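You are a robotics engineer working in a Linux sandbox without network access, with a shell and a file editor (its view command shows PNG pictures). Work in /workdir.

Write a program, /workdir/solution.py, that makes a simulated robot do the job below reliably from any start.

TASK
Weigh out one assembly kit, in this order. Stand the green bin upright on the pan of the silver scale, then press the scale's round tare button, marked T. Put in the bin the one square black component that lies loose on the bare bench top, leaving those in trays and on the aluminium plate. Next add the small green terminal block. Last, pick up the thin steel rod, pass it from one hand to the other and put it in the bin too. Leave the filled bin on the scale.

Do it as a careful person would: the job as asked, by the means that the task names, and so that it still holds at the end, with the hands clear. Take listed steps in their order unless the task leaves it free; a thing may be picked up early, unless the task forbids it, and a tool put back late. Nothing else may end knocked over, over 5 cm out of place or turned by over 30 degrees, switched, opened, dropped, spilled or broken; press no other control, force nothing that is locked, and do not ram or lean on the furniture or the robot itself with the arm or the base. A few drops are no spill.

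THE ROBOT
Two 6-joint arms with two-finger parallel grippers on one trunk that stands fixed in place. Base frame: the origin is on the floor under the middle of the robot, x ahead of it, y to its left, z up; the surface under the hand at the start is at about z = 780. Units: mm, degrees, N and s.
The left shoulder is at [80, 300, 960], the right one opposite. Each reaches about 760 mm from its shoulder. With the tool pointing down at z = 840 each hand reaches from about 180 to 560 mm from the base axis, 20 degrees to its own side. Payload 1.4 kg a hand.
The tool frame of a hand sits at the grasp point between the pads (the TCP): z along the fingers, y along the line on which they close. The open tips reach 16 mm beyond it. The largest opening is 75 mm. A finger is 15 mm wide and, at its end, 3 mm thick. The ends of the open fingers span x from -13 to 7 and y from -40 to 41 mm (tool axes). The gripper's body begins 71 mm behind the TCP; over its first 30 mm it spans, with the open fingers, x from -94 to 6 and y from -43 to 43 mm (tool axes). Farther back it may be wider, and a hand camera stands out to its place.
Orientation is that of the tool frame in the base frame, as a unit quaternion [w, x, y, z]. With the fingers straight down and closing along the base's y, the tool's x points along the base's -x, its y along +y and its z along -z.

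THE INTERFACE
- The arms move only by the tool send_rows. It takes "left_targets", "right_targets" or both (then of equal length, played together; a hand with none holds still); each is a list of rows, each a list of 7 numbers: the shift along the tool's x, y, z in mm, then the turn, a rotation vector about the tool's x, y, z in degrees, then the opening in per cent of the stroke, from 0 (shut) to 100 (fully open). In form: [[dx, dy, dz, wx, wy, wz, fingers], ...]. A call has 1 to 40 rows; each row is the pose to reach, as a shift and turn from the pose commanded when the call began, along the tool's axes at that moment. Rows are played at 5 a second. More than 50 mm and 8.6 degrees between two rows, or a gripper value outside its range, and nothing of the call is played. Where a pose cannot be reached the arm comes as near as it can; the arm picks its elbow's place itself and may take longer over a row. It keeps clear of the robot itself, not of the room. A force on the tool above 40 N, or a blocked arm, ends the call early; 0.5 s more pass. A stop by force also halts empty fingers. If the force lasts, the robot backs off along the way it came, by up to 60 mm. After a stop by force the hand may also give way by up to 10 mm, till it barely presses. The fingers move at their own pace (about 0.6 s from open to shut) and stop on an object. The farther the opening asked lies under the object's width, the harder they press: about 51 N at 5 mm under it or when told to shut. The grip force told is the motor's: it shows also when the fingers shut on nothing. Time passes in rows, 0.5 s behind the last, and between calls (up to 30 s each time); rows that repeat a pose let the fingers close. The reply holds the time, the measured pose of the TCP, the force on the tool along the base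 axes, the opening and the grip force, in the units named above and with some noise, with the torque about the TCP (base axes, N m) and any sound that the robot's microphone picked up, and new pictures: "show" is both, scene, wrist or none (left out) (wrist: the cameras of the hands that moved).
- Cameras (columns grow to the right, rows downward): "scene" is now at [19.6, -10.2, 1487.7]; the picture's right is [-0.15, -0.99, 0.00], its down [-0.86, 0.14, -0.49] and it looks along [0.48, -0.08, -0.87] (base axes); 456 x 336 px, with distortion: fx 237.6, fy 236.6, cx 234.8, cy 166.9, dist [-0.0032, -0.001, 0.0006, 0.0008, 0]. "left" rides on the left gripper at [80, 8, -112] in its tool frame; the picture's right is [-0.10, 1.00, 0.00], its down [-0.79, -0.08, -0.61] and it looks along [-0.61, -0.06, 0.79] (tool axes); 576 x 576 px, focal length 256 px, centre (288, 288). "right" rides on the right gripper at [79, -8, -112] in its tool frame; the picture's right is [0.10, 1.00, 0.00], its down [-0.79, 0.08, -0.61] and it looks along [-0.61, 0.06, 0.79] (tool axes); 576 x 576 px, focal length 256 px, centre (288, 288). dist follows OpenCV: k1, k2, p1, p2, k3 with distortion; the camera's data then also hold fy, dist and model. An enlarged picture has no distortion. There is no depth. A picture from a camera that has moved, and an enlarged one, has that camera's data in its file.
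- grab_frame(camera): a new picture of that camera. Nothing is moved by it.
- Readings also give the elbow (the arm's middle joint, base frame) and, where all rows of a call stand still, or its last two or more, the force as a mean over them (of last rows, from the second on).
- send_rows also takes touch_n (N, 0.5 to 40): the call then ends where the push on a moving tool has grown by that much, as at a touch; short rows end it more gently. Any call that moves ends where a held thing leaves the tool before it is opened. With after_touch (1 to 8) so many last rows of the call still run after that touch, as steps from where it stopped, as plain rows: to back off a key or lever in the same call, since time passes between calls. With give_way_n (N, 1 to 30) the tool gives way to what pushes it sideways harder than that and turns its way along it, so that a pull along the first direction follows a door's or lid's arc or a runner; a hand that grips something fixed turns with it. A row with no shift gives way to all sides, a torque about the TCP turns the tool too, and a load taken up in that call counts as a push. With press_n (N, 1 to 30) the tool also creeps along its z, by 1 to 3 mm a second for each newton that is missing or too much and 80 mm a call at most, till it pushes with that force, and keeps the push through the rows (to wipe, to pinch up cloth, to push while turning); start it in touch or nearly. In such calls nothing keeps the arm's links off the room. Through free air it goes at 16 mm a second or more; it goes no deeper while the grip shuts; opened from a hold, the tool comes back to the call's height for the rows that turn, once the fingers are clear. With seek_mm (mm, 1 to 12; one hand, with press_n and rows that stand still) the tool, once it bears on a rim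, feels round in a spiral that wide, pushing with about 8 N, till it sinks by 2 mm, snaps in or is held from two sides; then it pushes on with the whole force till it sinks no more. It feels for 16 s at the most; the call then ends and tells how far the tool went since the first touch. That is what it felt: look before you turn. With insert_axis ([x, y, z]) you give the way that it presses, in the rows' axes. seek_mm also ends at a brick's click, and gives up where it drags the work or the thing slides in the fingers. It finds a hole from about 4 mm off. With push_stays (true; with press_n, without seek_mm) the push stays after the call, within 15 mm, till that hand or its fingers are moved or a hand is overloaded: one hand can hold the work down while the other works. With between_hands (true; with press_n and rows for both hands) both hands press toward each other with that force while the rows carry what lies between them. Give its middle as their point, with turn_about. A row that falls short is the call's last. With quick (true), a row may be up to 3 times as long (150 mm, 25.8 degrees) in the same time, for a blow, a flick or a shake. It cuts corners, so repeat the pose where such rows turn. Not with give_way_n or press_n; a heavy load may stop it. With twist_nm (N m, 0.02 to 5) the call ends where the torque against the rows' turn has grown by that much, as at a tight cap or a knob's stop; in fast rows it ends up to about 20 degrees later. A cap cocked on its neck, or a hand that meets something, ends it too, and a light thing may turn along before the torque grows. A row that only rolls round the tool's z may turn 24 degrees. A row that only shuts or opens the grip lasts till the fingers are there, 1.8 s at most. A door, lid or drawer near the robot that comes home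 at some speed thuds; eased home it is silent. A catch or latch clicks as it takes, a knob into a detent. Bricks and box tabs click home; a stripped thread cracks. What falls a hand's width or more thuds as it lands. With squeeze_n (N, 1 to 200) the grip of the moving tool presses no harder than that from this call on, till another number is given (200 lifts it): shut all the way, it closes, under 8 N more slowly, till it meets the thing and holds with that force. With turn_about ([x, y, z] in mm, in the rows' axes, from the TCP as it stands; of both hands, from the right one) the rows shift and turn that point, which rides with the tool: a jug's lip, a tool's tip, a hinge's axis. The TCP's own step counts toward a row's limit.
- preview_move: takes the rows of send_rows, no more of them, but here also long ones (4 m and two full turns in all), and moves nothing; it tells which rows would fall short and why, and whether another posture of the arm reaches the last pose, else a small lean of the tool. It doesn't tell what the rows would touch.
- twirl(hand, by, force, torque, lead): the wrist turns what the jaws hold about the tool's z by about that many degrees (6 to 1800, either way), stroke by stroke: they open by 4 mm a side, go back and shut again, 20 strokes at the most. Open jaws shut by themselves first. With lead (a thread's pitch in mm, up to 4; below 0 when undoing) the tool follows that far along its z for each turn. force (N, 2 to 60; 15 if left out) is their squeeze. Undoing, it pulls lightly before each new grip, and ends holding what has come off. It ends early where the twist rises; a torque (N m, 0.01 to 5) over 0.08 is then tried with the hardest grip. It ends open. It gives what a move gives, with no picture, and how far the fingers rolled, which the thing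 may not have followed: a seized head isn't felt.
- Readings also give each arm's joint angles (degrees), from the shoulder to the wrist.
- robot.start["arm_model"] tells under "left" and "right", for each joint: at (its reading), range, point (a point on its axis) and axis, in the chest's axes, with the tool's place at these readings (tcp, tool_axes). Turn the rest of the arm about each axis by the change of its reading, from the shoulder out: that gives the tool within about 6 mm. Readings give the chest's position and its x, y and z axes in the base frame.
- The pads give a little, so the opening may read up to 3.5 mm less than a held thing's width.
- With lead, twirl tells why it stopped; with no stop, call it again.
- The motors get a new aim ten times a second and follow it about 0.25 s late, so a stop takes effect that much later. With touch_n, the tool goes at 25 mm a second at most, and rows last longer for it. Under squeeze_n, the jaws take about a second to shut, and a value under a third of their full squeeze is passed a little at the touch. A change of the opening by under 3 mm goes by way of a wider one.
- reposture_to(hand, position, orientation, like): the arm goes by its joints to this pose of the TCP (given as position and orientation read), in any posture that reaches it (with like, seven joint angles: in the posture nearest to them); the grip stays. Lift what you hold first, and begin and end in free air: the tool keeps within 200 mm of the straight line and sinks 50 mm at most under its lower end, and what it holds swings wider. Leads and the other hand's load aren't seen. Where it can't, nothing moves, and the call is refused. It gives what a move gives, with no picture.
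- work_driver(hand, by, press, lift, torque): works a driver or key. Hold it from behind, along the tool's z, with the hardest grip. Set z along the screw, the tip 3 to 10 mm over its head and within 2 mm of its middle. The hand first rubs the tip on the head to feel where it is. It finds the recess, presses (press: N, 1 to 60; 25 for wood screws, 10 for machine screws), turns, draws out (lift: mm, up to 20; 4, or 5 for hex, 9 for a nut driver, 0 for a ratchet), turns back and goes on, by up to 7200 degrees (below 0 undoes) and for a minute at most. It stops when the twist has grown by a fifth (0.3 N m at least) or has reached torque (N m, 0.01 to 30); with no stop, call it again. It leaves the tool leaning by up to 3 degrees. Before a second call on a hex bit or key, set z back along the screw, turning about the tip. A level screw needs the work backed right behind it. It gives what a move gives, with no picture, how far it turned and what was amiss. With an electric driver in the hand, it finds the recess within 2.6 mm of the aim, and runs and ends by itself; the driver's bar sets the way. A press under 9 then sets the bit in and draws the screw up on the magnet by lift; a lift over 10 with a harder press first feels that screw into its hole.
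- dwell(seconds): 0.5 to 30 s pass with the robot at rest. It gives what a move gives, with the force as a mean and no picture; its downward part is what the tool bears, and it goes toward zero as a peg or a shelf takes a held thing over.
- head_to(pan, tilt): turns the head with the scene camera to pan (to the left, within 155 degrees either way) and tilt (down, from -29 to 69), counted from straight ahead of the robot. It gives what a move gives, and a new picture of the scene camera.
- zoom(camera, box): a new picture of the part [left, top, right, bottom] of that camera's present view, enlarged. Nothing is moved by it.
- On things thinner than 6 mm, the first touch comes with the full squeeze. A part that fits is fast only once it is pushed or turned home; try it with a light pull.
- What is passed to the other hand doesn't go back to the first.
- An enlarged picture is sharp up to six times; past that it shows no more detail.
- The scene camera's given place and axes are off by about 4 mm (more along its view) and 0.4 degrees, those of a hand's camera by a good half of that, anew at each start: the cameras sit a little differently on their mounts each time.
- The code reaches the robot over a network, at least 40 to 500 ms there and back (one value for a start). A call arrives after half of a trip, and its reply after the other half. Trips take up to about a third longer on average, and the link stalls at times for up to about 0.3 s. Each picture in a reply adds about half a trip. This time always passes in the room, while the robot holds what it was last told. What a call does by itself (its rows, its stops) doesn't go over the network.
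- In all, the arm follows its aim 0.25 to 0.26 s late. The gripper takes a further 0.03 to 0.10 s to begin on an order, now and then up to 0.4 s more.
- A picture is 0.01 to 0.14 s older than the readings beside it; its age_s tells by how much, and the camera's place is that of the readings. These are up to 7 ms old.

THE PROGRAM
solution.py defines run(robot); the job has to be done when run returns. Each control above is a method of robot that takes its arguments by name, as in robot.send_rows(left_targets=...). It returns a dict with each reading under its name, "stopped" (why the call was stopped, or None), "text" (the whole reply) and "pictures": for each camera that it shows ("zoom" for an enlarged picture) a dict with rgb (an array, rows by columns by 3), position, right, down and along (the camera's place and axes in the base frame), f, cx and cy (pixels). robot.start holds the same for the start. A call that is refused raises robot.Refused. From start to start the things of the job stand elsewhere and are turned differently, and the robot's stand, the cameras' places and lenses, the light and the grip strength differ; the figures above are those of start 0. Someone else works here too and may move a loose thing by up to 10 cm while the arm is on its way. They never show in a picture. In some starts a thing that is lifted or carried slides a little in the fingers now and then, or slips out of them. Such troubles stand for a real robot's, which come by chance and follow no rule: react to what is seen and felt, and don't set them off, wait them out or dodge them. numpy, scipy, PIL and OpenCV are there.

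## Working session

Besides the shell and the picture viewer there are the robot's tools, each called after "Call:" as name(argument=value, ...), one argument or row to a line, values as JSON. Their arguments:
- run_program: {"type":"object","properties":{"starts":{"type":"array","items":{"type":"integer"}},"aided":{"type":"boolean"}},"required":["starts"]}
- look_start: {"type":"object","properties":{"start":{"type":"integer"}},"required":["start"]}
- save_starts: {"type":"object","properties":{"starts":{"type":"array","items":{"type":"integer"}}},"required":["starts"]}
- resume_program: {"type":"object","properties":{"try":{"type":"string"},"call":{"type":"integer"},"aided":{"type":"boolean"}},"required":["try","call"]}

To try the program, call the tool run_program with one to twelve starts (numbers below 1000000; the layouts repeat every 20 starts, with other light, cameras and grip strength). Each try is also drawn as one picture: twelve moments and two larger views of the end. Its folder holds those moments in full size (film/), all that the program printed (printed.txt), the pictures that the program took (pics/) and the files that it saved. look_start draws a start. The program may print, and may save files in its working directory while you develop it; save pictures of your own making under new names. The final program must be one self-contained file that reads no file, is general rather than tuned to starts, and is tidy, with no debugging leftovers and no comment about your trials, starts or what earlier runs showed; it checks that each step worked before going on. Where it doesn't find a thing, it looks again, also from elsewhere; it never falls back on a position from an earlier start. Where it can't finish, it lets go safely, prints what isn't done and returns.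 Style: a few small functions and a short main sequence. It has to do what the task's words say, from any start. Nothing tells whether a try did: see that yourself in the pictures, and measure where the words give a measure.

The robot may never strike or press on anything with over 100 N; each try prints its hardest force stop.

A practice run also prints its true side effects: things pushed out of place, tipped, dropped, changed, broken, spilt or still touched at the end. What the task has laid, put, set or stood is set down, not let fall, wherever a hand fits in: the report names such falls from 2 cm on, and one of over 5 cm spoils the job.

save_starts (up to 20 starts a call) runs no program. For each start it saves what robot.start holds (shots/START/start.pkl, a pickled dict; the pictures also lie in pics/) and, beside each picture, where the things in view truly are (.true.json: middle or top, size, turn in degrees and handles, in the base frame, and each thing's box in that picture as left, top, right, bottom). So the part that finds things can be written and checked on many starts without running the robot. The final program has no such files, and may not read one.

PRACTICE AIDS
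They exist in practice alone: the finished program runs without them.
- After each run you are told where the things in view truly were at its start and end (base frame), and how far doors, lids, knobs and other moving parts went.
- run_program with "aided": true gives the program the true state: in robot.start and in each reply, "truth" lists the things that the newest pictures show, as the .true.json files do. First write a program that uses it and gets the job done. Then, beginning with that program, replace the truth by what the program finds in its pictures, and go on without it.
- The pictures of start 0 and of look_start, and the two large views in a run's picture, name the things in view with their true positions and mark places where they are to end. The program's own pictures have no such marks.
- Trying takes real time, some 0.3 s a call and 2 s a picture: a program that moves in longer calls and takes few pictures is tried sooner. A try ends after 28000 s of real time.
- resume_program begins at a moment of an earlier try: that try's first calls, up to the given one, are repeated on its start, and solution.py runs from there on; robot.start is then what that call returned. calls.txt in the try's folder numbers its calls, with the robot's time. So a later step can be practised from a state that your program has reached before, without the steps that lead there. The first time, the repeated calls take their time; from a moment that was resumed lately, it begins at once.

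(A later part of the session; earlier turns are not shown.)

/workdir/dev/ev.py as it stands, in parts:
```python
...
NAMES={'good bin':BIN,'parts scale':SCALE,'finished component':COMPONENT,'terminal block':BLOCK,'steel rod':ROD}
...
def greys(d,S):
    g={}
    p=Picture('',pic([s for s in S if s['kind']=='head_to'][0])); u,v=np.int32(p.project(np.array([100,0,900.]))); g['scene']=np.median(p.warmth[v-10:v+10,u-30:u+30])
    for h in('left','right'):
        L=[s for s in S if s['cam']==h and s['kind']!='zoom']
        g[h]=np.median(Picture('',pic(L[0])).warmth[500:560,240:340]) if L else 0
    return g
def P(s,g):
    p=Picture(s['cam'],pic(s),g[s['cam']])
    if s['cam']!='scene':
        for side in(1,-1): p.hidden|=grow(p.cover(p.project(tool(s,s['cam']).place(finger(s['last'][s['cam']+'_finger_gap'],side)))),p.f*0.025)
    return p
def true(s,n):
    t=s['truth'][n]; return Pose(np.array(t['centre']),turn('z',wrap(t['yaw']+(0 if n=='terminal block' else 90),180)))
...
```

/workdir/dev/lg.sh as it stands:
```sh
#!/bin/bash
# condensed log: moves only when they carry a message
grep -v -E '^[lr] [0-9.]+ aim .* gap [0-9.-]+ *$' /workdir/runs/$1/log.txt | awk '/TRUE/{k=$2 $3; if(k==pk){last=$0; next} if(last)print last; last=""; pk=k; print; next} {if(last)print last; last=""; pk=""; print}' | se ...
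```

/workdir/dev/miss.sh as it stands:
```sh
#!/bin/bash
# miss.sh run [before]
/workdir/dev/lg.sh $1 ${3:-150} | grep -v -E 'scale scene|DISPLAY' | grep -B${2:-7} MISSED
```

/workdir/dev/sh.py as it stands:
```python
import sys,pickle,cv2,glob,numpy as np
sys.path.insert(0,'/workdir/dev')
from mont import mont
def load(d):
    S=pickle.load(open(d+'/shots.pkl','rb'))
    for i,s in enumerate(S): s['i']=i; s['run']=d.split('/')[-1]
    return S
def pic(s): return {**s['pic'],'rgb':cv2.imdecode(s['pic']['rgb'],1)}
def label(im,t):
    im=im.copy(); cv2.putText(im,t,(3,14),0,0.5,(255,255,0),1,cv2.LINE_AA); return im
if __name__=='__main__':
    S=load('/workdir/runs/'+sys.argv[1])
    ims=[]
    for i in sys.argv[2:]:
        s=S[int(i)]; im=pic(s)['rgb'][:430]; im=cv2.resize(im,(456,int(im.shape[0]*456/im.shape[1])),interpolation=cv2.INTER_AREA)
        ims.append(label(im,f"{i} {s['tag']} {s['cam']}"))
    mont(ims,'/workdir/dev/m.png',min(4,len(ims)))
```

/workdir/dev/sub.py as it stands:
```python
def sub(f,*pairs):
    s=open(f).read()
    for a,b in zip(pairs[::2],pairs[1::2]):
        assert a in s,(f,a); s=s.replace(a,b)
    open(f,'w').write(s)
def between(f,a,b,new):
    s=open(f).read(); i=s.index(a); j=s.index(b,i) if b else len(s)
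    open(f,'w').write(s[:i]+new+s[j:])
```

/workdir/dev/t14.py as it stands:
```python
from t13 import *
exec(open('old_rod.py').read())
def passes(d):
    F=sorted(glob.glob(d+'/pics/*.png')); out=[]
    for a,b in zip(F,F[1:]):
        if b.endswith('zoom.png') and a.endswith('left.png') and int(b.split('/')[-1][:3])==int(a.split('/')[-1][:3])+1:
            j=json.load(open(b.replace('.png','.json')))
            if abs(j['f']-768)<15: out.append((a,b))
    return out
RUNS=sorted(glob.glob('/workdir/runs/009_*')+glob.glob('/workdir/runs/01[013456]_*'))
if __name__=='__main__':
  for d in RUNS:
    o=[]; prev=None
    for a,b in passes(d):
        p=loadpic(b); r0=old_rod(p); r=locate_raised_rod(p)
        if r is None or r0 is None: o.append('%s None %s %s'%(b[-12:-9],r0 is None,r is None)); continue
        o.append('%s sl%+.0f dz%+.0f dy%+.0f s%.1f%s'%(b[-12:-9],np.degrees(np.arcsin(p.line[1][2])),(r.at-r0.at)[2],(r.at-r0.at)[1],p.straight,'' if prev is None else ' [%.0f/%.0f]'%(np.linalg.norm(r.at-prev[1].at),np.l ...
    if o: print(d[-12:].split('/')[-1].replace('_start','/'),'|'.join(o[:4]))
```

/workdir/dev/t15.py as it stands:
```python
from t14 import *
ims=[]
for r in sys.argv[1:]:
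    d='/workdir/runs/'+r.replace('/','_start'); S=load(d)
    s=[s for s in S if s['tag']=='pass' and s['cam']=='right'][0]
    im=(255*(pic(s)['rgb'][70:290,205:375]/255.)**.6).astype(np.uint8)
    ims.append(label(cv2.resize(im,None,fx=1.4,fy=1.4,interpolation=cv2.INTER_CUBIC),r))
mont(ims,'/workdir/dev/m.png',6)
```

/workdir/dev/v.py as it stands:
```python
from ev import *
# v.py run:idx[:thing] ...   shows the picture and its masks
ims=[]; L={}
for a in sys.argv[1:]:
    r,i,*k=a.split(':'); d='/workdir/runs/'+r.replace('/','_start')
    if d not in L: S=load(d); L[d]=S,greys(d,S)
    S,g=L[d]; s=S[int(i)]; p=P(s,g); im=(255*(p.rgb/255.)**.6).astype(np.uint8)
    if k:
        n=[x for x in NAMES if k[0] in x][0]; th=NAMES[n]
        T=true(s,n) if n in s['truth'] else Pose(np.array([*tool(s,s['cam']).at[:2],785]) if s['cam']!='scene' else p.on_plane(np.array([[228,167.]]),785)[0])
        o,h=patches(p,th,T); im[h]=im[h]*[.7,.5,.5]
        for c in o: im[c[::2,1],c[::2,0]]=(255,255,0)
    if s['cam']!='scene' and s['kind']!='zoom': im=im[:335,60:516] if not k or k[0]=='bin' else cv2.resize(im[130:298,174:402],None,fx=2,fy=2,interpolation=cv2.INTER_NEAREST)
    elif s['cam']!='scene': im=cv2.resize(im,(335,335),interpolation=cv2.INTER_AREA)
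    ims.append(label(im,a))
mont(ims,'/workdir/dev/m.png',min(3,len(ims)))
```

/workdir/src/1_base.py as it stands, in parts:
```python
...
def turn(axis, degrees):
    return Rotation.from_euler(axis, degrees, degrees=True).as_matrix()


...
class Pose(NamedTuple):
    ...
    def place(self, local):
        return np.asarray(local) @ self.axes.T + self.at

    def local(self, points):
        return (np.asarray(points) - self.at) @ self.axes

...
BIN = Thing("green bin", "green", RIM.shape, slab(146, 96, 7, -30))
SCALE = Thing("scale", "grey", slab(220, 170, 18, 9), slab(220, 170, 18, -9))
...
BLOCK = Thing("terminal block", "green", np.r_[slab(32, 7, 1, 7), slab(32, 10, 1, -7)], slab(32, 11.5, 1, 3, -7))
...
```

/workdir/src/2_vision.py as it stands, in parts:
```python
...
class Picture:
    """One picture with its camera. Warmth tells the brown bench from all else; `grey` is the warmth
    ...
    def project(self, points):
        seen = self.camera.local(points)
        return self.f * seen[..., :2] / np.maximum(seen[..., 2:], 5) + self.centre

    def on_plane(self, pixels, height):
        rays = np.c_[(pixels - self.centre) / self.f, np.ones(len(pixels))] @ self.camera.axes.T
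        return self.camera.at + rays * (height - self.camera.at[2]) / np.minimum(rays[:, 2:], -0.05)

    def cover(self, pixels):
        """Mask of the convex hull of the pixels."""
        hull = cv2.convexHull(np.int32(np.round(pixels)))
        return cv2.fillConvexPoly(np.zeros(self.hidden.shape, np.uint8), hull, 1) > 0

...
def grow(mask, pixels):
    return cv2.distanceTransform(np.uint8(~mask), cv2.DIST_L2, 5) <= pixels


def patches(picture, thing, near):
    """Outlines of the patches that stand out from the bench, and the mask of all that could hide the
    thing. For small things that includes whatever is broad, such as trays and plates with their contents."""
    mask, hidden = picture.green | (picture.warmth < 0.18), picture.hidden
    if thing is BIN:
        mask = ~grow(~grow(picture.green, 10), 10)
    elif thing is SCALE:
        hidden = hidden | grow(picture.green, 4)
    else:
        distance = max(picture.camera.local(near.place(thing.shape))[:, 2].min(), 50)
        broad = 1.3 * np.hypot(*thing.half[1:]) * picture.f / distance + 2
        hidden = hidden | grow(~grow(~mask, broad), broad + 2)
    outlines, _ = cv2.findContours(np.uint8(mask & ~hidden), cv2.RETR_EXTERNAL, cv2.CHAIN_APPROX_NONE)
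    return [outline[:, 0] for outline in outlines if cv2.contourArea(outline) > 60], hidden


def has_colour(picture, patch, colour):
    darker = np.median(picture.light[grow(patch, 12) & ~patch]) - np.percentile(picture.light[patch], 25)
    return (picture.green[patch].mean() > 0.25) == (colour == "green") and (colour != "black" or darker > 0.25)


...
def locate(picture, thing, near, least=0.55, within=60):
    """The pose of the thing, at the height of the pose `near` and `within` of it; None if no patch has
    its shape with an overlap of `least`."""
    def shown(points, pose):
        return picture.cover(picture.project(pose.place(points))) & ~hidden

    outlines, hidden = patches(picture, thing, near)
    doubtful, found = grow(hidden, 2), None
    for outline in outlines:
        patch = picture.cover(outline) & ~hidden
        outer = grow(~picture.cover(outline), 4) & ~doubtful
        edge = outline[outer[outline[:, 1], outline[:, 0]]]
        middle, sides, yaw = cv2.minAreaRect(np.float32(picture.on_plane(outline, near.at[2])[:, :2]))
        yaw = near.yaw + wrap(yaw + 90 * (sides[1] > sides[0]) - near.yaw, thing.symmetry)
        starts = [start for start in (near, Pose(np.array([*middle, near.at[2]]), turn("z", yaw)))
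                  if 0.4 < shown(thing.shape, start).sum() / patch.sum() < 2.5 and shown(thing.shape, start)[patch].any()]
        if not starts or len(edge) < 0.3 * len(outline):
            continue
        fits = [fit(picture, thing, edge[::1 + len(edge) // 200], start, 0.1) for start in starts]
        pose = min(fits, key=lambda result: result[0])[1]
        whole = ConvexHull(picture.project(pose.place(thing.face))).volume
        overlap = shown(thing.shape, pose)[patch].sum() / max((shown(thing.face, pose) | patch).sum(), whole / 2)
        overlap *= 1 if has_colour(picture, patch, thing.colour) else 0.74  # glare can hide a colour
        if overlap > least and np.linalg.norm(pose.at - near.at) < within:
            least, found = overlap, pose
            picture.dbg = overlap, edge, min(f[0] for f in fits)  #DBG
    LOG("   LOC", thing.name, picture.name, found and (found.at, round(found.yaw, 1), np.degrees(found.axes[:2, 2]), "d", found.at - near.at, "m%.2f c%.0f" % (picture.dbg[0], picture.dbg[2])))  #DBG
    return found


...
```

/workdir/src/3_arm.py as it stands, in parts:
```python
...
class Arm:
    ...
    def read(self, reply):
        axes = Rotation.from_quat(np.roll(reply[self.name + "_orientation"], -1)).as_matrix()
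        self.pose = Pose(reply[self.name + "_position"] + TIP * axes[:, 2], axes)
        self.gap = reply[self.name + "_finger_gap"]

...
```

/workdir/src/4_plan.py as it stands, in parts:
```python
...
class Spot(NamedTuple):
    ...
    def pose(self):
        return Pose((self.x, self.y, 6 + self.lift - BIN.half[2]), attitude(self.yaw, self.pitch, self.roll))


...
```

Call:
run_program(
  starts=[102,28,103,12,109,26],
  aided=true,
)

```text
start 102: the program ran to its end; ended at 263 s after 290 calls; force stops 0; side effects: none; picture: runs/018_start102/film.png
truly, at the start (base frame, mm): good bin middle [500.0, 250.0, 810.0], turned -90.0 degrees; parts scale pan top [538.0, 50.0, 798.0], turned -90.0 degrees; parts scale tare button middle [434.0, -5.0, 799.0], slid to -0.0 (shut 0.0, open 2.0); finished component middle [360.0, 210.0, 783.0], turned -90.0 degrees; terminal block middle [570.0, -110.0, 787.0], turned -90.0 degrees; steel rod middle [410.0, -120.0, 783.0], turned -90.0 degrees; batch card middle [585.0, -235.0, 780.0], turned -87.0 degrees; finished component middle [708.0, -375.0, 807.0], turned -89.0 degrees; upper front blister tray middle [687.0, -441.0, 805.0], turned -90.0 degrees; blister tray middle [687.0, -441.0, 788.0], turned -90.0 degrees; finished component middle [751.0, -375.0, 807.0], turned -90.0 degrees; finished component middle [751.0, -408.0, 807.0], turned -89.0 degrees; parts scale middle [520.0, 50.0, 789.0], turned -90.0 degrees; hex key middle [575.0, -640.0, 782.0], turned -75.0 degrees; finished component middle [794.0, -374.0, 807.0], turned -90.0 degrees; finished component middle [794.0, -407.0, 807.0], turned -89.0 degrees
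truly, at the end (base frame, mm): good bin middle [546.0, 51.0, 828.0], turned -91.0 degrees; parts scale pan top [538.0, 50.0, 798.0], turned -90.0 degrees; parts scale tare button middle [434.0, -5.0, 799.0], slid to -0.0 (shut 0.0, open 2.0); finished component middle [512.0, 38.0, 805.0], turned -96.0 degrees; terminal block middle [587.0, 62.0, 809.0], turned -88.0 degrees; steel rod middle [549.0, 47.0, 805.0], turned 59.0 degrees; batch card middle [585.0, -235.0, 780.0], turned -87.0 degrees; hex key middle [575.0, -640.0, 782.0], turned -75.0 degrees; finished component middle [665.0, -441.0, 790.0], turned -89.0 degrees
truly, parts that move: parts scale tare button slides from 0 (shut) to 2 (open) mm: -0 at the start, -0 to 2 on the way, -0 at the end; second near bristle tuft turns from 0 (shut) to 50 (open) degrees: -0 at the start, -0 to -0 on the way, -0 at the end; second near bristle tips slides from 0 (shut) to 28 (open) mm: -0 at the start, -0 to -0 on the way, -0 at the end; first near bristle tips slides from 0 (shut) to 28 (open) mm: -0 at the start, -0 to -0 on the way, -0 at the end; first near bristle tuft turns from 0 (shut) to 50 (open) degrees: 0 at the start, 0 to 0 on the way, 0 at the end; first left bristle tips slides from 0 (shut) to 28 (open) mm: -0 at the start, -0 to -0 on the way, -0 at the end; first left bristle tuft turns from 0 (shut) to 50 (open) degrees: 0 at the start, 0 to 0 on the way, 0 at the end
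The kit is weighed out.

start 28: the program ran to its end; ended at 268 s after 275 calls; force stops 0; side effects: none; picture: runs/018_start28/film.png
truly, at the start (base frame, mm): good bin middle [500.0, 200.0, 810.0], turned -90.0 degrees; parts scale pan top [538.0, 0.0, 798.0], turned -90.0 degrees; parts scale tare button middle [434.0, -55.0, 799.0], slid to -0.0 (shut 0.0, open 2.0); finished component middle [360.0, 160.0, 783.0], turned -90.0 degrees; terminal block middle [570.0, -160.0, 787.0], turned -90.0 degrees; steel rod middle [410.0, -170.0, 783.0], turned -90.0 degrees; batch card middle [585.0, -285.0, 780.0], turned -87.0 degrees; parts scale middle [520.0, 0.0, 789.0], turned -90.0 degrees; upper front blister tray middle [687.0, -491.0, 805.0], turned -90.0 degrees; blister tray middle [687.0, -491.0, 788.0], turned -90.0 degrees; second near bristle tuft middle [814.0, -288.0, 895.0], turned to -0.0 degrees (shut 0.0, open 50.0); first near bristle tuft middle [814.0, -256.0, 895.0], turned to 0.0 degrees (shut 0.0, open 50.0); second near bristle tips middle [814.0, -288.0, 927.0], slid to -0.0 (shut 0.0, open 28.0); first near bristle tips middle [814.0, -256.0, 927.0], slid to -0.0 (shut 0.0, open 28.0); finished component middle [751.0, -524.0, 807.0], turned -91.0 degrees; first left bristle tuft middle [833.0, -231.0, 896.0], turned to 0.0 degrees (shut 0.0, open 50.0)
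truly, at the end (base frame, mm): good bin middle [547.0, -9.0, 828.0], turned -89.0 degrees; parts scale pan top [538.0, 0.0, 798.0], turned -90.0 degrees; parts scale tare button middle [434.0, -55.0, 799.0], slid to -0.0 (shut 0.0, open 2.0); finished component middle [524.0, -35.0, 805.0], turned -91.0 degrees; terminal block middle [587.0, 2.0, 809.0], turned -118.0 degrees; steel rod middle [546.0, -3.0, 805.0], turned -119.0 degrees; batch card middle [585.0, -285.0, 780.0], turned -87.0 degrees
truly, parts that move: parts scale tare button slides from 0 (shut) to 2 (open) mm: -0 at the start, -0 to 2 on the way, -0 at the end; second near bristle tuft turns from 0 (shut) to 50 (open) degrees: -0 at the start, -0 to -0 on the way, -0 at the end; first near bristle tuft turns from 0 (shut) to 50 (open) degrees: 0 at the start, 0 to 0 on the way, 0 at the end; second near bristle tips slides from 0 (shut) to 28 (open) mm: -0 at the start, -0 to -0 on the way, -0 at the end; first near bristle tips slides from 0 (shut) to 28 (open) mm: -0 at the start, -0 to -0 on the way, -0 at the end; first left bristle tuft turns from 0 (shut) to 50 (open) degrees: 0 at the start, 0 to 0 on the way, 0 at the end; first left bristle tips slides from 0 (shut) to 28 (open) mm: -0 at the start, -0 to -0 on the way, -0 at the end
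Trying again: the right hand does not see its target where it was.
The kit is weighed out.

start 103: the program ran to its end; ended at 372 s after 306 calls; force stops 0; side effects: none; picture: runs/018_start103/film.png
truly, at the start (base frame, mm): good bin middle [450.0, 250.0, 810.0], turned -90.0 degrees; parts scale pan top [488.0, 50.0, 798.0], turned -90.0 degrees; parts scale tare button middle [384.0, -5.0, 799.0], slid to -0.0 (shut 0.0, open 2.0); finished component middle [310.0, 210.0, 783.0], turned -90.0 degrees; terminal block middle [520.0, -110.0, 787.0], turned -90.0 degrees; steel rod middle [360.0, -120.0, 783.0], turned -90.0 degrees; batch card middle [535.0, -235.0, 780.0], turned -87.0 degrees; finished component middle [658.0, -375.0, 807.0], turned -89.0 degrees; upper front blister tray middle [637.0, -441.0, 805.0], turned -90.0 degrees; blister tray middle [637.0, -441.0, 788.0], turned -90.0 degrees; finished component middle [701.0, -375.0, 807.0], turned -90.0 degrees; finished component middle [701.0, -408.0, 807.0], turned -89.0 degrees; finished component middle [744.0, -374.0, 807.0], turned -90.0 degrees; parts scale middle [470.0, 50.0, 789.0], turned -90.0 degrees; finished component middle [744.0, -407.0, 807.0], turned -89.0 degrees; second near bristle tuft middle [764.0, -238.0, 895.0], turned to -0.0 degrees (shut 0.0, open 50.0)
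truly, at the end (base frame, mm): good bin middle [492.0, 47.0, 828.0], turned -90.0 degrees; parts scale pan top [488.0, 50.0, 798.0], turned -90.0 degrees; parts scale tare button middle [384.0, -5.0, 799.0], slid to -0.0 (shut 0.0, open 2.0); finished component middle [457.0, 42.0, 805.0], turned -91.0 degrees; terminal block middle [537.0, 68.0, 809.0], turned -25.0 degrees; steel rod middle [492.0, 43.0, 805.0], turned 58.0 degrees; hex key middle [525.0, -640.0, 782.0], turned -75.0 degrees; batch card middle [535.0, -235.0, 780.0], turned -87.0 degrees; finished component middle [615.0, -441.0, 790.0], turned -89.0 degrees; upper front blister tray middle [637.0, -441.0, 805.0], turned -90.0 degrees; blister tray middle [637.0, -441.0, 788.0], turned -90.0 degrees; reject bin middle [660.0, 440.0, 810.0], turned -90.0 degrees; finished component middle [658.0, -441.0, 807.0], turned -88.0 degrees; finished component middle [658.0, -375.0, 807.0], turned -89.0 degrees
truly, parts that move: parts scale tare button slides from 0 (shut) to 2 (open) mm: -0 at the start, -0 to 2 on the way, -0 at the end; second near bristle tuft turns from 0 (shut) to 50 (open) degrees: -0 at the start, -0 to -0 on the way, -0 at the end; second near bristle tips slides from 0 (shut) to 28 (open) mm: -0 at the start, -0 to -0 on the way, -0 at the end; first left bristle tuft turns from 0 (shut) to 50 (open) degrees: 0 at the start, 0 to 0 on the way, 0 at the end; first near bristle tuft turns from 0 (shut) to 50 (open) degrees: 0 at the start, 0 to 0 on the way, 0 at the end; first near bristle tips slides from 0 (shut) to 28 (open) mm: -0 at the start, -0 to -0 on the way, -0 at the end; first left bristle tips slides from 0 (shut) to 28 (open) mm: -0 at the start, -0 to -0 on the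 way, -0 at the end
The kit is weighed out.

start 12: the program ran to its end; ended at 139 s after 132 calls; force stops 0; side effects: none; picture: runs/018_start12/film.png
truly, at the start (base frame, mm): good bin middle [450.0, 250.0, 810.0], turned -90.0 degrees; parts scale pan top [488.0, 50.0, 798.0], turned -90.0 degrees; parts scale tare button middle [384.0, -5.0, 799.0], slid to -0.0 (shut 0.0, open 2.0); finished component middle [310.0, 210.0, 783.0], turned -90.0 degrees; terminal block middle [520.0, -110.0, 787.0], turned -90.0 degrees; steel rod middle [360.0, -120.0, 783.0], turned -90.0 degrees; batch card middle [535.0, -235.0, 780.0], turned -87.0 degrees; finished component middle [658.0, -375.0, 807.0], turned -89.0 degrees; upper front blister tray middle [637.0, -441.0, 805.0], turned -90.0 degrees; blister tray middle [637.0, -441.0, 788.0], turned -90.0 degrees; finished component middle [701.0, -375.0, 807.0], turned -90.0 degrees; finished component middle [701.0, -408.0, 807.0], turned -89.0 degrees; finished component middle [744.0, -374.0, 807.0], turned -90.0 degrees; finished component middle [744.0, -407.0, 807.0], turned -89.0 degrees; second near bristle tuft middle [764.0, -238.0, 895.0], turned to -0.0 degrees (shut 0.0, open 50.0); parts scale middle [470.0, 50.0, 789.0], turned -90.0 degrees
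truly, at the end (base frame, mm): good bin middle [434.0, 67.0, 828.0], turned -90.0 degrees; parts scale pan top [488.0, 50.0, 798.0], turned -90.0 degrees; parts scale tare button middle [384.0, -5.0, 799.0], slid to -0.0 (shut 0.0, open 2.0); finished component middle [310.0, 210.0, 783.0], turned -90.0 degrees; terminal block middle [520.0, -110.0, 787.0], turned -90.0 degrees; steel rod middle [360.0, -120.0, 783.0], turned -90.0 degrees; batch card middle [535.0, -235.0, 780.0], turned -87.0 degrees; hex key middle [525.0, -640.0, 782.0], turned -75.0 degrees; finished component middle [615.0, -441.0, 790.0], turned -89.0 degrees; upper front blister tray middle [637.0, -441.0, 805.0], turned -90.0 degrees; blister tray middle [637.0, -441.0, 788.0], turned -90.0 degrees; reject bin middle [660.0, 440.0, 810.0], turned -90.0 degrees; finished component middle [658.0, -441.0, 807.0], turned -88.0 degrees; finished component middle [658.0, -375.0, 807.0], turned -89.0 degrees
truly, parts that move: parts scale tare button slides from 0 (shut) to 2 (open) mm: -0 at the start, -0 to -0 on the way, -0 at the end; second near bristle tuft turns from 0 (shut) to 50 (open) degrees: -0 at the start, -0 to -0 on the way, -0 at the end; second near bristle tips slides from 0 (shut) to 28 (open) mm: -0 at the start, -0 to -0 on the way, -0 at the end; first near bristle tips slides from 0 (shut) to 28 (open) mm: -0 at the start, -0 to -0 on the way, -0 at the end
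Stopped, as the scale is nowhere to be seen. Not done: stand the bin on the scale; tare the scale; add the black component; add the terminal block; pass the rod over and add it.

start 109: the program ran to its end; ended at 247 s after 272 calls; force stops 0; side effects: none; picture: runs/018_start109/film.png
truly, at the start (base frame, mm): good bin middle [400.0, 200.0, 810.0], turned -90.0 degrees; parts scale pan top [438.0, 0.0, 798.0], turned -90.0 degrees; parts scale tare button middle [334.0, -55.0, 799.0], slid to -0.0 (shut 0.0, open 2.0); finished component middle [260.0, 160.0, 783.0], turned -90.0 degrees; terminal block middle [470.0, -160.0, 787.0], turned -90.0 degrees; steel rod middle [310.0, -170.0, 783.0], turned -90.0 degrees; parts scale middle [420.0, 0.0, 789.0], turned -90.0 degrees; batch card middle [485.0, -285.0, 780.0], turned -87.0 degrees
truly, at the end (base frame, mm): good bin middle [444.0, -1.0, 828.0], turned -90.0 degrees; parts scale pan top [438.0, 0.0, 798.0], turned -90.0 degrees; parts scale tare button middle [334.0, -55.0, 799.0], slid to -0.0 (shut 0.0, open 2.0); finished component middle [416.0, -1.0, 805.0], turned -90.0 degrees; terminal block middle [468.0, -4.0, 809.0], turned -88.0 degrees; steel rod middle [445.0, 1.0, 816.0], turned 6.0 degrees; batch card middle [485.0, -285.0, 780.0], turned -87.0 degrees; finished component middle [565.0, -491.0, 790.0], turned -89.0 degrees; upper front blister tray middle [586.0, -491.0, 805.0], turned -90.0 degrees; blister tray middle [586.0, -491.0, 788.0], turned -90.0 degrees; finished component middle [608.0, -425.0, 807.0], turned -89.0 degrees; finished component middle [608.0, -491.0, 807.0], turned -88.0 degrees; reject bin middle [610.0, 390.0, 810.0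], turned -90.0 degrees; hex key middle [475.0, -690.0, 782.0], turned -75.0 degrees; finished component middle [651.0, -425.0, 807.0], turned -90.0 degrees; finished component middle [651.0, -458.0, 807.0], turned -89.0 degrees
truly, parts that move: parts scale tare button slides from 0 (shut) to 2 (open) mm: -0 at the start, -0 to 2 on the way, -0 at the end; first near bristle tips slides from 0 (shut) to 28 (open) mm: -0 at the start, -0 to -0 on the way, -0 at the end; first near bristle tuft turns from 0 (shut) to 50 (open) degrees: 0 at the start, 0 to 0 on the way, 0 at the end; first left bristle tuft turns from 0 (shut) to 50 (open) degrees: 0 at the start, 0 to 0 on the way, 0 at the end; first left bristle tips slides from 0 (shut) to 28 (open) mm: -0 at the start, -0 to -0 on the way, -0 at the end; second near bristle tips slides from 0 (shut) to 28 (open) mm: -0 at the start, -0 to -0 on the way, -0 at the end; second near bristle tuft turns from 0 (shut) to 50 (open) degrees: -0 at the start, -0 to -0 on the way, -0 at the end
The kit is weighed out.

start 26: the program ran to its end; ended at 345 s after 282 calls; force stops 0; side effects: none; picture: runs/018_start26/film.png
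truly, at the start (base frame, mm): good bin middle [450.0, 200.0, 810.0], turned -90.0 degrees; parts scale pan top [488.0, 0.0, 798.0], turned -90.0 degrees; parts scale tare button middle [384.0, -55.0, 799.0], slid to -0.0 (shut 0.0, open 2.0); finished component middle [310.0, 160.0, 783.0], turned -90.0 degrees; terminal block middle [520.0, -160.0, 787.0], turned -90.0 degrees; steel rod middle [360.0, -170.0, 783.0], turned -90.0 degrees; batch card middle [535.0, -285.0, 780.0], turned -87.0 degrees; finished component middle [615.0, -491.0, 790.0], turned -89.0 degrees; upper front blister tray middle [637.0, -491.0, 805.0], turned -90.0 degrees; blister tray middle [637.0, -491.0, 788.0], turned -90.0 degrees; parts scale middle [470.0, 0.0, 789.0], turned -90.0 degrees; finished component middle [701.0, -425.0, 807.0], turned -90.0 degrees; second near bristle tuft middle [764.0, -288.0, 895.0], turned to -0.0 degrees (shut 0.0, open 50.0); first near bristle tuft middle [764.0, -256.0, 895.0], turned to 0.0 degrees (shut 0.0, open 50.0); second near bristle tips middle [764.0, -288.0, 927.0], slid to -0.0 (shut 0.0, open 28.0); first near bristle tips middle [764.0, -256.0, 927.0], slid to -0.0 (shut 0.0, open 28.0)
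truly, at the end (base frame, mm): good bin middle [488.0, -2.0, 828.0], turned -90.0 degrees; parts scale pan top [488.0, 0.0, 798.0], turned -90.0 degrees; parts scale tare button middle [384.0, -55.0, 799.0], slid to -0.0 (shut 0.0, open 2.0); finished component middle [450.0, -2.0, 805.0], turned -92.0 degrees; terminal block middle [544.0, 2.0, 807.0], turned -85.0 degrees; steel rod middle [492.0, 5.0, 805.0], turned -119.0 degrees; batch card middle [535.0, -285.0, 780.0], turned -87.0 degrees; finished component middle [615.0, -491.0, 790.0], turned -89.0 degrees; upper front blister tray middle [637.0, -491.0, 805.0], turned -90.0 degrees; hex key middle [525.0, -690.0, 782.0], turned -75.0 degrees; blister tray middle [637.0, -491.0, 788.0], turned -90.0 degrees; finished component middle [658.0, -425.0, 807.0], turned -89.0 degrees; finished component middle [658.0, -491.0, 807.0], turned -88.0 degrees; reject bin middle [660.0, 390.0, 810.0], turned -90.0 degrees
truly, parts that move: parts scale tare button slides from 0 (shut) to 2 (open) mm: -0 at the start, -0 to 2 on the way, -0 at the end; second near bristle tuft turns from 0 (shut) to 50 (open) degrees: -0 at the start, -0 to -0 on the way, -0 at the end; first near bristle tuft turns from 0 (shut) to 50 (open) degrees: 0 at the start, 0 to 0 on the way, 0 at the end; second near bristle tips slides from 0 (shut) to 28 (open) mm: -0 at the start, -0 to -0 on the way, -0 at the end; first near bristle tips slides from 0 (shut) to 28 (open) mm: -0 at the start, -0 to -0 on the way, -0 at the end; first left bristle tips slides from 0 (shut) to 28 (open) mm: -0 at the start, -0 to -0 on the way, -0 at the end; first left bristle tuft turns from 0 (shut) to 50 (open) degrees: 0 at the start, 0 to 0 on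 the way, 0 at the end
Trying again: the left hand does not see its target where it was.
The kit is weighed out.
```

```bash
cd /workdir && dev/lg.sh 018_start12 130 | sed -n '8,26p'; for s in 28 26; do dev/miss.sh 018_start$s 3 120; done; for s in 102 28 103 109 26; do grep -h -E 'SLOPE' runs/018_start$s/log.txt | tr -d 'SLOPE\n'; echo; done; cd dev; python3 t15.py 018/102 018/28 018/103 018/109 018/26; cp m.png m2.png
```

```text
 #7 LOC rim [460.5 250.3 815.7] -1.7 [-3.9 -1.9] d [11.3 3.5 5.7] [10 10 10 10 12 12 13 97 100 103 105 144]
 #8 LOC rim [460.4 251.5 814.7] -1.4 [-4.1 -1.7] d [1.9 2.2 -0.9] [6 6 6 6 6 10 57 58 60 85 97 103]
 LOWERED 0 [-0.3 0.2 1.4] 3.99
 TRUE good bin [450.0 253.0 810.0] -90.0 0
 TRUE good bin [494.0 65.0 831.0] -90.0 3
 LOWERED 3 [2. -2.2 6.9] 13.22
 TRUE good bin [495.0 64.0 828.0] -90.0 0
STEP stand_bin 11
 #9 LOC scale scene [471.1 47.6 789. ] 0.4 d [0.7 0.1 -0. ] m0.99 c5
 #10 LOC scale scene [470.8 47.4 789. ] 0.4 [0.1 -0. ] d [-0.3 -0.1 -0. ] m0.99 c8
 #11 LOC green bin scene [509.7 63.4 810. ] 0.1 d [60.4 -183.4 0. ] m0.97 c11
 #12 LOC green bin scene [495.5 61.6 828. ] 0.4 d [-14.1 -1.8 -0. ] m1.00 c5
 TRUE good bin [444.0 79.0 828.0] -90.0 0
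 TRUE good bin [439.0 81.0 828.0] -90.0 0
 #13 LOC rim [448.7 70.7 832.3] -1.2 [-4.6 0.6] d [-46.8 9.1 4.3] [4 5 9 36 37 60 115 128 137 146 160 184]
 #14 LOC rim [448.4 68.9 836.4] -1.2 [-4.4 0.7] d [2.1 -2.1 4.2] [13 13 13 14 14 15 16 52 52 65 143 188]
 LOWERED 0 [0.9 -0.7 0.5] 6.3
 TRUE good bin [439.0 79.0 829.0] -90.0 1
 TRUE good bin [434.0 67.0 829.0] -91.0 1
 TRUE terminal block [497.0 -120.0 787.0] -66.0 0
 TRUE terminal block [494.0 -118.0 787.0] -66.0 0
 #49 LOC terminal block right None
MISSED the right hand does not see its target where it was
 TRUE finished component [332.0 168.0 783.0] -91.0 0
 TRUE finished component [369.0 182.0 783.0] -96.0 0
 #30 LOC black component left [361.8 184.5 783. ] -13.2 d [46.8 29.9 0. ] m0.87 c2
MISSED the left hand does not see its target where it was
    -4.64 338 575 0.92    -5.8 149 517 0.94    -2.92 308 575 0.94    -4.73 143 522 0.95
    2.77 265 575 0.96    1.37 133 503 0.97
    -2.16 212 575 0.98    -2.44 134 538 0.98    7.78 282 575 0.97    5.31 93 566 0.98    0.7 261 575 0.97    1.85 114 546 0.98
    -1.59 270 575 0.98    3.67 158 515 0.98    -1.57 279 575 0.97    -2.96 131 539 0.97    0.42 294 575 0.96    -1.91 114 559 0.98
    0.01 201 575 0.98    0.24 127 539 0.98    -1.31 278 575 0.97    -2.2 116 544 0.97
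```

View /workdir/dev/m2.png

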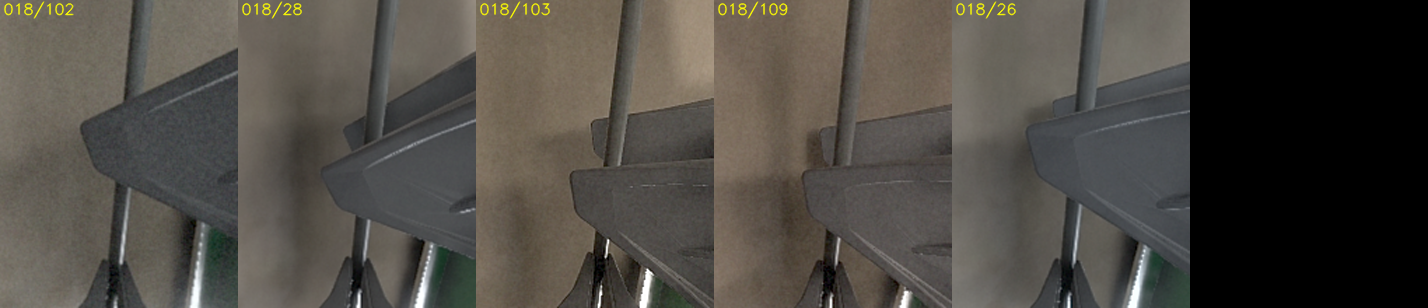

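```bash
cd /workdir && dev/lg.sh 018_start12 110 | sed -n '27,34p'; cd dev && python3 v.py 018/12:15 018/12:15:scale 018/12:10:scale
```

```text
 LOWERED 2 [0.7 -3.7 0.3] 17.34
STEP stand_bin 11
 #15 LOC scale scene [470.7 46.9 789. ] 0.4 d [-0.1 -0.5 -0. ] m0.65 c6
 #16 LOC scale scene None
 #17 LOC scale scene [585.1 -455.8 789. ] 90.6 d [185.1 -275.8 -0. ] m0.91 c71
 #18 LOC scale scene None
 #19 LOC scale scene [470.3 46.9 789. ] 0.3 d [70.3 -133.1 -0. ] m0.64 c7
 #20 LOC scale scene None
```

View /workdir/dev/m.png

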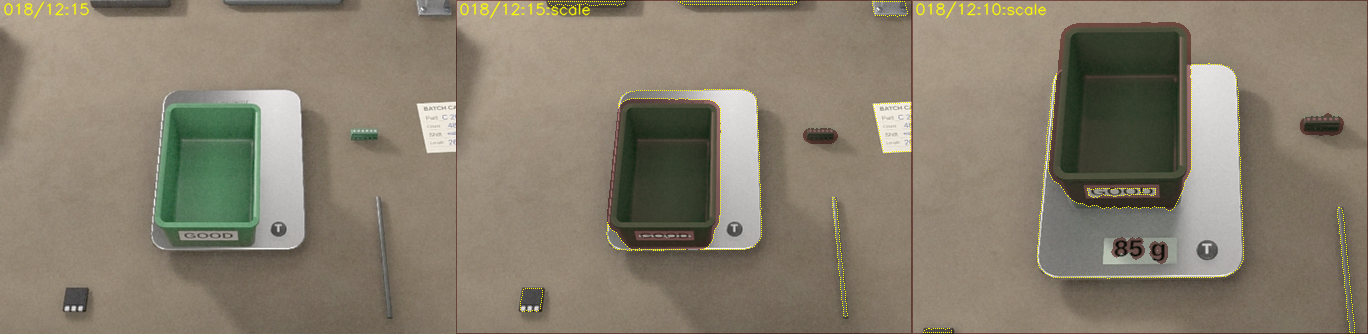

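```bash
cd /workdir && python3 - <<'E'
import re,glob,numpy as np,pickle
for d in sorted(glob.glob('runs/00[7-9]_*')+glob.glob('runs/01[01348]_*')):
    try: L=open(d+'/log.txt').read().split('\n'); S=pickle.load(open(d+'/shots.pkl','rb'))
    except Exception: continue
    if not S: continue
    pos={}
    for s in S:
        for k,t in s['truth'].items():
            if k in('good bin','finished component','terminal block','steel rod','parts scale'): pos.setdefault(k,np.array(t['centre']))
    pan=np.array(S[0]['truth']['parts scale pan']['top']); gap={'l':75,'r':75}; ev={}; who='l'; step=0
    for l in L:
        if l.startswith('STEP'): step+=1; free=True
        if 'LOWERED' in l: free=False
        m=re.match(r'\s+TRUE (.*?) \[(.*?)\]',l)
        if m and m[1] in pos:
            p=np.array(eval(m[2]))
            if step and free: ev.setdefault((m[1],step),[pos[m[1]]]).append(p)
            pos[m[1]]=p
    for (k,st),v in ev.items():
        if np.linalg.norm(v[-1]-v[0])>12: print(d[5:].replace('_start','/'),k.split()[-1],'step',st,'by',(v[-1]-v[0]).astype(int).tolist(),'rel pan',(v[-1]-pan)[:2].astype(int).tolist())
E
python3 - <<'E'
import pickle
S=pickle.load(open('/workdir/runs/018_start26/shots.pkl','rb')); print(S[0]['truth']['batch card'])
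E
```

```text
007/16 bin step 1 by [81, 42, 0] rel pan [43, 242]
007/6 block step 5 by [76, -20, 0] rel pan [108, -180]
008/11 bin step 1 by [-36, -44, 0] rel pan [-74, 156]
008/7 bin step 1 by [92, -20, 0] rel pan [54, 180]
008/8 block step 7 by [-75, -67, 0] rel pan [-43, -227]
009/12 bin step 4 by [-14, 27, -3] rel pan [-10, 30]
009/18 component step 5 by [-59, -39, 0] rel pan [-237, 121]
010/25 bin step 1 by [75, 10, 0] rel pan [37, 210]
010/27 bin step 1 by [56, 78, 0] rel pan [18, 278]
011/20 bin step 3 by [-22, -39, 0] rel pan [-20, -34]
011/26 rod step 9 by [10, 59, 0] rel pan [-118, -111]
011/45 component step 5 by [-22, -62, 0] rel pan [-200, 98]
011/9 bin step 3 by [-39, 40, -1] rel pan [-37, 35]
013/26 block step 7 by [-59, -31, 0] rel pan [-68, -133]
013/28 bin step 1 by [79, -46, 0] rel pan [41, 154]
014/26 block step 6 by [-61, -45, 0] rel pan [-29, -205]
018/103 bin step 1 by [-54, 28, 0] rel pan [-92, 228]
018/12 bin step 2 by [-56, 17, 0] rel pan [-49, 31]
018/26 component step 4 by [59, 22, 0] rel pan [-119, 182]
018/28 block step 6 by [-76, 42, 0] rel pan [-44, -118]
{'name': 'batch card', 'centre': [535.0, -285.0, 780.0], 'size': [105.0, 74.0, 0.0], 'yaw': -87.0, 'tilt': 0, 'foot_top_z': [780.0, 780.0]}
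```

```bash
cd /workdir/dev && python3 - <<'E'
from sub import *
between('../src/2_vision.py','def patches(','def has_colour','''def broad_part(mask, pixels):
    return grow(~grow(~mask, pixels), pixels + 2)


def patches(picture, thing, near):
    """Outlines of the patches that stand out from the bench, and the mask of all that could hide the
    thing. For small things that includes whatever is broad, such as trays and plates with their contents."""
    mask, hidden = picture.green | (picture.warmth < 0.18), picture.hidden
    distance = max(picture.camera.local(near.place(thing.shape))[:, 2].min(), 50)
    broad = 1.3 * np.hypot(*thing.half[1:]) * picture.f / distance + 2
    if thing is BIN:
        mask = ~grow(~grow(picture.green, 10), 10)
    elif thing is SCALE:
        hidden = hidden | grow(picture.green, 4)
    elif thing is BLOCK:  # its green stands out even on a sheet of paper
        mask, hidden = picture.green | mask & ~broad_part(mask, broad), hidden | broad_part(picture.green, broad)
    else:
        hidden = hidden | broad_part(mask, broad)
    outlines, _ = cv2.findContours(np.uint8(mask & ~hidden), cv2.RETR_EXTERNAL, cv2.CHAIN_APPROX_NONE)
    return [outline[:, 0] for outline in outlines if cv2.contourArea(outline) > 60], hidden


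''')
sub('../src/2_vision.py','''        whole = ConvexHull(picture.project(pose.place(thing.face))).volume
''','''        enough = ConvexHull(picture.project(pose.place(thing.face))).volume / (4 if thing is SCALE else 2)
''','whole / 2)','enough)',
'''        if overlap > least and''','''        picture.__dict__.setdefault("all", []).append((overlap, has_colour(picture, patch, thing.colour), pose))  #DBG
        if overlap > least and''')
E
cat > t17.py <<'E'
from ev import *
from multiprocessing import Pool
def one(d):
    out=[]; S=load(d); g=greys(d,S); cnt=Counter()
    for i,s in enumerate(S):
        for n,tags in(('terminal block',('find terminal block','pick terminal block','find black component')),('parts scale',('find scale',))):
            if s['tag'] not in tags or n not in s['truth']: continue
            cnt[s['tag']]+=1
            if cnt[s['tag']]>(30 if '018_start12' in d or 'block' in s['tag'] else 4): continue
            th=NAMES[n]; p=P(s,g); T=true(s,n); near=T
            if s['kind']=='zoom': p=Picture(s['cam'],pic(s),g[s['cam']]); near=Pose(p.on_plane(np.array([p.rgb.shape[1::-1]])/2,780+th.half[2])[0])
            locate(p,th,near,least=0.3,within=np.inf)
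            A=getattr(p,'all',[]); good=max([o for o,c,q in A if np.linalg.norm((q.at-T.at)[:2])<35]+[0]); bad=max([(o,tuple((q.at-s['truth']['parts scale pan']['top'])[:2].round(-1).astype(int).tolist())) for o,c,q in A if np.linalg.norm((q.at-T.at)[:2])>=35]+[(0,())])
            px=p.project(T.at); inview=(px>30).all() and (px<np.array(p.rgb.shape[1::-1])-30).all()
            out.append((d.split('/')[-1].replace('_start','/')+':%d'%i,th.name,s['cam'],bool(inview),round(float(good),2),round(float(bad[0]),2),bad[1]))
    return out
if __name__=='__main__':
    R=sum(Pool(2).map(one,sorted(glob.glob('/workdir/runs/009_*')+glob.glob('/workdir/runs/01[01348]_*'))),[])
    for k in sorted(set((r[1],r[2]) for r in R)):
        v=[r[4] for r in R if r[1:3]==k and r[3]]; print(k,len(v),v and np.percentile(v,[0,5,25,50]).round(2).tolist())
    print('low',[(r[0],r[1][:5],r[2],r[4]) for r in R if r[3] and r[4]<(0.78 if r[2]=='scene' else 0.62)])
    B={}
    for r in R:
        if r[5]>0.6: B.setdefault((r[1][:5],r[2],r[6]),[]).append((r[5],r[0]))
    for k,v in sorted(B.items(),key=lambda kv:-max(kv[1])[0])[:14]: print(k,len(v),max(v))
E
time python3 t17.py
```

```text
('scale', 'left') 5 [0.0, 0.0, 0.0, 0.0]
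('scale', 'right') 1 [0.0, 0.0, 0.0, 0.0]
('scale', 'scene') 161 [0.91, 0.97, 0.97, 0.98]
('terminal block', 'left') 10 [0.0, 0.0, 0.0, 0.0]
('terminal block', 'right') 161 [0.47, 0.69, 0.85, 0.89]
('terminal block', 'scene') 158 [0.75, 0.81, 0.86, 0.91]
low [('009/11:31', 'termi', 'scene', 0.75), ('011/45:20', 'termi', 'left', 0.0), ('013/20:56', 'termi', 'left', 0.0), ('013/20:60', 'termi', 'left', 0.0), ('013/20:61', 'termi', 'left', 0.0), ('013/20:63', 'termi', 'left', 0.0), ('013/20:65', 'termi', 'left', 0.0), ('013/45:54', 'termi', 'left', 0.0), ('013/45:58', 'termi', 'left', 0.0), ('013/45:59', 'termi', 'left', 0.0), ('013/45:63', 'termi', 'left', 0.0), ('014/26:57', 'termi', 'right', 0.53), ('018/12:29', 'scale', 'left', 0.0), ('018/12:33', 'scale', 'left', 0.0), ('018/12:34', 'scale', 'left', 0.0), ('018/12:36', 'scale', 'left', 0.0), ('018/12:38', 'scale', 'left', 0.0), ('018/12:39', 'scale', 'right', 0.0), ('018/28:59', 'termi', 'right', 0.47)]
('termi', 'scene', (-30, 0)) 18 (1.0, '018/103:53')
('scale', 'scene', (120, -490)) 5 (1.0, '009/14:1')
('scale', 'scene', (110, -470)) 1 (1.0, '010/30:1')
('termi', 'scene', (-40, -30)) 2 (0.99, '010/25:42')
('scale', 'scene', (110, -480)) 1 (0.99, '010/27:1')
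('termi', 'scene', (-40, 0)) 3 (0.99, '010/65:37')
('termi', 'scene', (-10, -10)) 6 (0.99, '014/28:57')
('scale', 'right', (390, -50)) 1 (0.99, '018/12:39')
('scale', 'scene', (100, -500)) 5 (0.97, '013/28:1')
('termi', 'scene', (-20, -30)) 1 (0.97, '013/28:74')
('termi', 'scene', (-10, -30)) 5 (0.97, '013/28:98')
('scale', 'scene', (130, -470)) 3 (0.94, '013/20:1')
('scale', 'scene', (130, -500)) 3 (0.92, '018/12:26')
('termi', 'right', (-40, -20)) 1 (0.92, '013/28:108')
real	0m55.116s
user	1m42.252s
sys	0m1.603s
```

```bash
cd /workdir/dev && python3 - <<'E'
from sub import *
between('../src/2_vision.py','    mask, hidden = picture.green | (picture.warmth','    outlines, _ = cv2.findC','''    mask, hidden = picture.green | (picture.warmth < 0.18), picture.hidden
    if thing is BIN:
        mask = ~grow(~grow(picture.green, 10), 10)
    elif thing is SCALE:
        hidden = hidden | grow(picture.green, 4)
    else:
        distance = max(picture.camera.local(near.place(thing.shape))[:, 2].min(), 50)
        size = 1.3 * np.hypot(*thing.half[1:]) * picture.f / distance + 2
        broad = broad_part(mask, size)
        mask &= ~broad
        if thing is BLOCK:  # away from the bin, its green stands out even on a sheet of paper
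            lone = picture.green & ~grow(broad_part(picture.green, size), 3 * size)
            mask, broad = mask | lone, broad & ~grow(lone, size)
        hidden = hidden | broad
''')
sub('../src/2_vision.py','''        enough = ConvexHull(picture.project(pose.place(thing.face))).volume / (4 if thing is SCALE else 2)
''','''        face = picture.project(pose.place(thing.face))
        bare = ConvexHull(face).volume - (picture.green[picture.cover(face)].sum() if thing is SCALE else 0)
''','enough)','bare / 2)')
sub('t17.py',"if r[5]>0.6:","if r[5]>0.55:","if r[3] and r[4]<","if r[3] and r[2]!='left' and r[4]<","round(-1)","round(-2)")
E
time python3 t17.py; python3 - <<'E'
from ev import *
for r,I in(('018_start12',(18,27)),('009_start14',(2,)),('013_start28',(2,)),('010_start30',(2,))):
    d='/workdir/runs/'+r; S=load(d); g=greys(d,S)
    for i in I:
        p=P(S[i],g); near=Pose(p.on_plane(np.array([[228,168.]]),789)[0],turn('z',90)); locate(p,SCALE,near,0.1,np.inf)
        print(r,i,[(round(float(o),2),q.at.round().tolist()) for o,c,q in getattr(p,'all',[])],hasattr(p,'dbg') and p.dbg[2])
E
```

```text
('scale', 'left') 5 [0.0, 0.0, 0.0, 0.0]
('scale', 'right') 1 [0.0, 0.0, 0.0, 0.0]
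('scale', 'scene') 161 [0.91, 0.97, 0.97, 0.98]
('terminal block', 'left') 10 [0.0, 0.0, 0.0, 0.0]
('terminal block', 'right') 161 [0.47, 0.69, 0.85, 0.89]
('terminal block', 'scene') 158 [0.75, 0.81, 0.86, 0.91]
low [('009/11:31', 'termi', 'scene', 0.75), ('014/26:57', 'termi', 'right', 0.53), ('018/12:39', 'scale', 'right', 0.0), ('018/28:59', 'termi', 'right', 0.47)]
('scale', 'scene', (100, -500)) 35 (1.0, '009/14:1')
('termi', 'right', (200, 100)) 1 (0.86, '011/24:48')
('termi', 'left', (600, 0)) 2 (0.86, '013/20:61')
('termi', 'right', (900, 200)) 1 (0.85, '018/109:48')
('scale', 'scene', (300, -100)) 8 (0.83, '018/109:1')
('termi', 'right', (0, 0)) 3 (0.82, '013/45:65')
('scale', 'right', (400, -100)) 1 (0.8, '018/12:39')
('termi', 'right', (100, 200)) 1 (0.77, '013/26:57')
('scale', 'left', (400, 100)) 1 (0.76, '018/12:34')
('termi', 'scene', (-300, -100)) 1 (0.74, '010/24:40')
('termi', 'right', (500, 200)) 1 (0.73, '013/20:66')
('termi', 'left', (500, 100)) 1 (0.73, '013/45:59')
('termi', 'right', (200, 300)) 1 (0.73, '018/28:57')
('scale', 'scene', (300, -300)) 3 (0.72, '011/45:1')
018_start12 18 [(0.71, [614.0, -448.0, 789.0])] 191.78102221720164
018_start12 27 [(0.66, [613.0, -448.0, 789.0])] 158.81221085320993
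009_start14 2 [] False
013_start28 2 [(0.98, [528.0, -1.0, 789.0])] 7.315126521085444
010_start30 2 [(0.97, [472.0, -98.0, 789.0])] 24.593519976192585
real	0m45.141s
user	1m23.066s
sys	0m1.463s
```

```bash
cd /workdir && python3 - <<'E'
import re,glob,numpy as np
D={}
for f in sorted(glob.glob('runs/009_*/log.txt')+glob.glob('runs/01[01348]_*/log.txt')):
    prev=None
    for l in open(f):
        m=re.match(r'\s+LOC (.*) scene (.*)',l)
        if not m: continue
        o=re.search(r'm(\d\.\d+) c(\d+)',l)
        if prev==m[1]:
            D.setdefault(m[1],[]).append(float(o[1]) if o else 0); prev=None
        else: prev=m[1] if o else None
for k,v in D.items(): v=np.array(v); print(k,len(v),'rejected',(v==0).sum(),np.percentile(v[v>0],[0,2,10,50]))
E
```

```text
scale 385 rejected 7 [0.91 0.97 0.97 0.98]
green bin 378 rejected 0 [0.96 0.97 0.98 0.99]
black component 65 rejected 5 [0.75   0.7654 0.799  0.89  ]
terminal block 56 rejected 0 [0.85  0.851 0.87  0.915]
steel rod 41 rejected 4 [0.77 0.77 0.78 0.88]
```

```bash
cd /workdir/dev && cat > t18.py <<'E'
from ev import *
import re
for d in sorted(glob.glob('/workdir/runs/009_*')+glob.glob('/workdir/runs/01[01348]_*')):
    prev=None; S=None
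    for l in open(d+'/log.txt'):
        if ' PIC ' in l: i=int(l.split()[1])
        m=re.match(r'\s+LOC (.*) scene (.*)',l)
        if not m: continue
        o=re.search(r'm(\d\.\d+) c(\d+)',l)
        if prev==m[1]:
            prev=None
            if m[1] in('black component','steel rod') and (not o or float(o[1])<0.8):
                if S is None: S=load(d); g=greys(d,S)
                th=[t for t in NAMES.values() if t.name==m[1]][0]; n=[k for k in NAMES if NAMES[k] is th][0]
                v=[float(x) for x in re.findall(r'-?\d+\.?\d*',pl.replace('float64',''))[:4]]
                p=P(S[i],g); locate(p,th,Pose(np.array(v[:3]),turn('z',v[3])),0.1)
                print(d[14:].replace('_start','/')+':%d'%i,m[1][-4:],'off',int(np.linalg.norm(true(S[i],n).at-v[:3])),[(round(float(a),2),bool(c)) for a,c,q in getattr(p,'all',[]) if np.linalg.norm(q.at-v[:3])<60])
        else: prev=m[1] if o else None; pl=l
E
python3 t18.py
```

```text
009/11:32 nent off 326 []
009/15:71  rod off 6 [(0.78, True)]
009/15:82  rod off 6 [(0.78, True)]
009/17:57  rod off 10 [(0.77, True)]
009/18:63  rod off 3 [(0.7, True)]
009/18:67  rod off 3 [(0.7, True)]
009/18:71  rod off 3 [(0.7, True)]
010/23:25 nent off 383 [(0.54, False)]
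010/25:60  rod off 9 [(0.78, True)]
010/28:22 nent off 391 [(0.56, False)]
010/28:30 nent off 391 [(0.56, False)]
010/28:38 nent off 391 [(0.55, False)]
010/28:40 nent off 391 [(0.55, False)]
010/36:27 nent off 385 [(0.54, False)]
010/45:53  rod off 4 [(0.77, True)]
010/65:54  rod off 2 [(0.72, True)]
010/65:58  rod off 2 [(0.78, True)]
011/45:36 nent off 3 [(0.79, True)]
011/45:52 nent off 3 [(0.79, True)]
011/45:68 nent off 3 [(0.79, True)]
011/45:76 nent off 3 [(0.79, True)]
```

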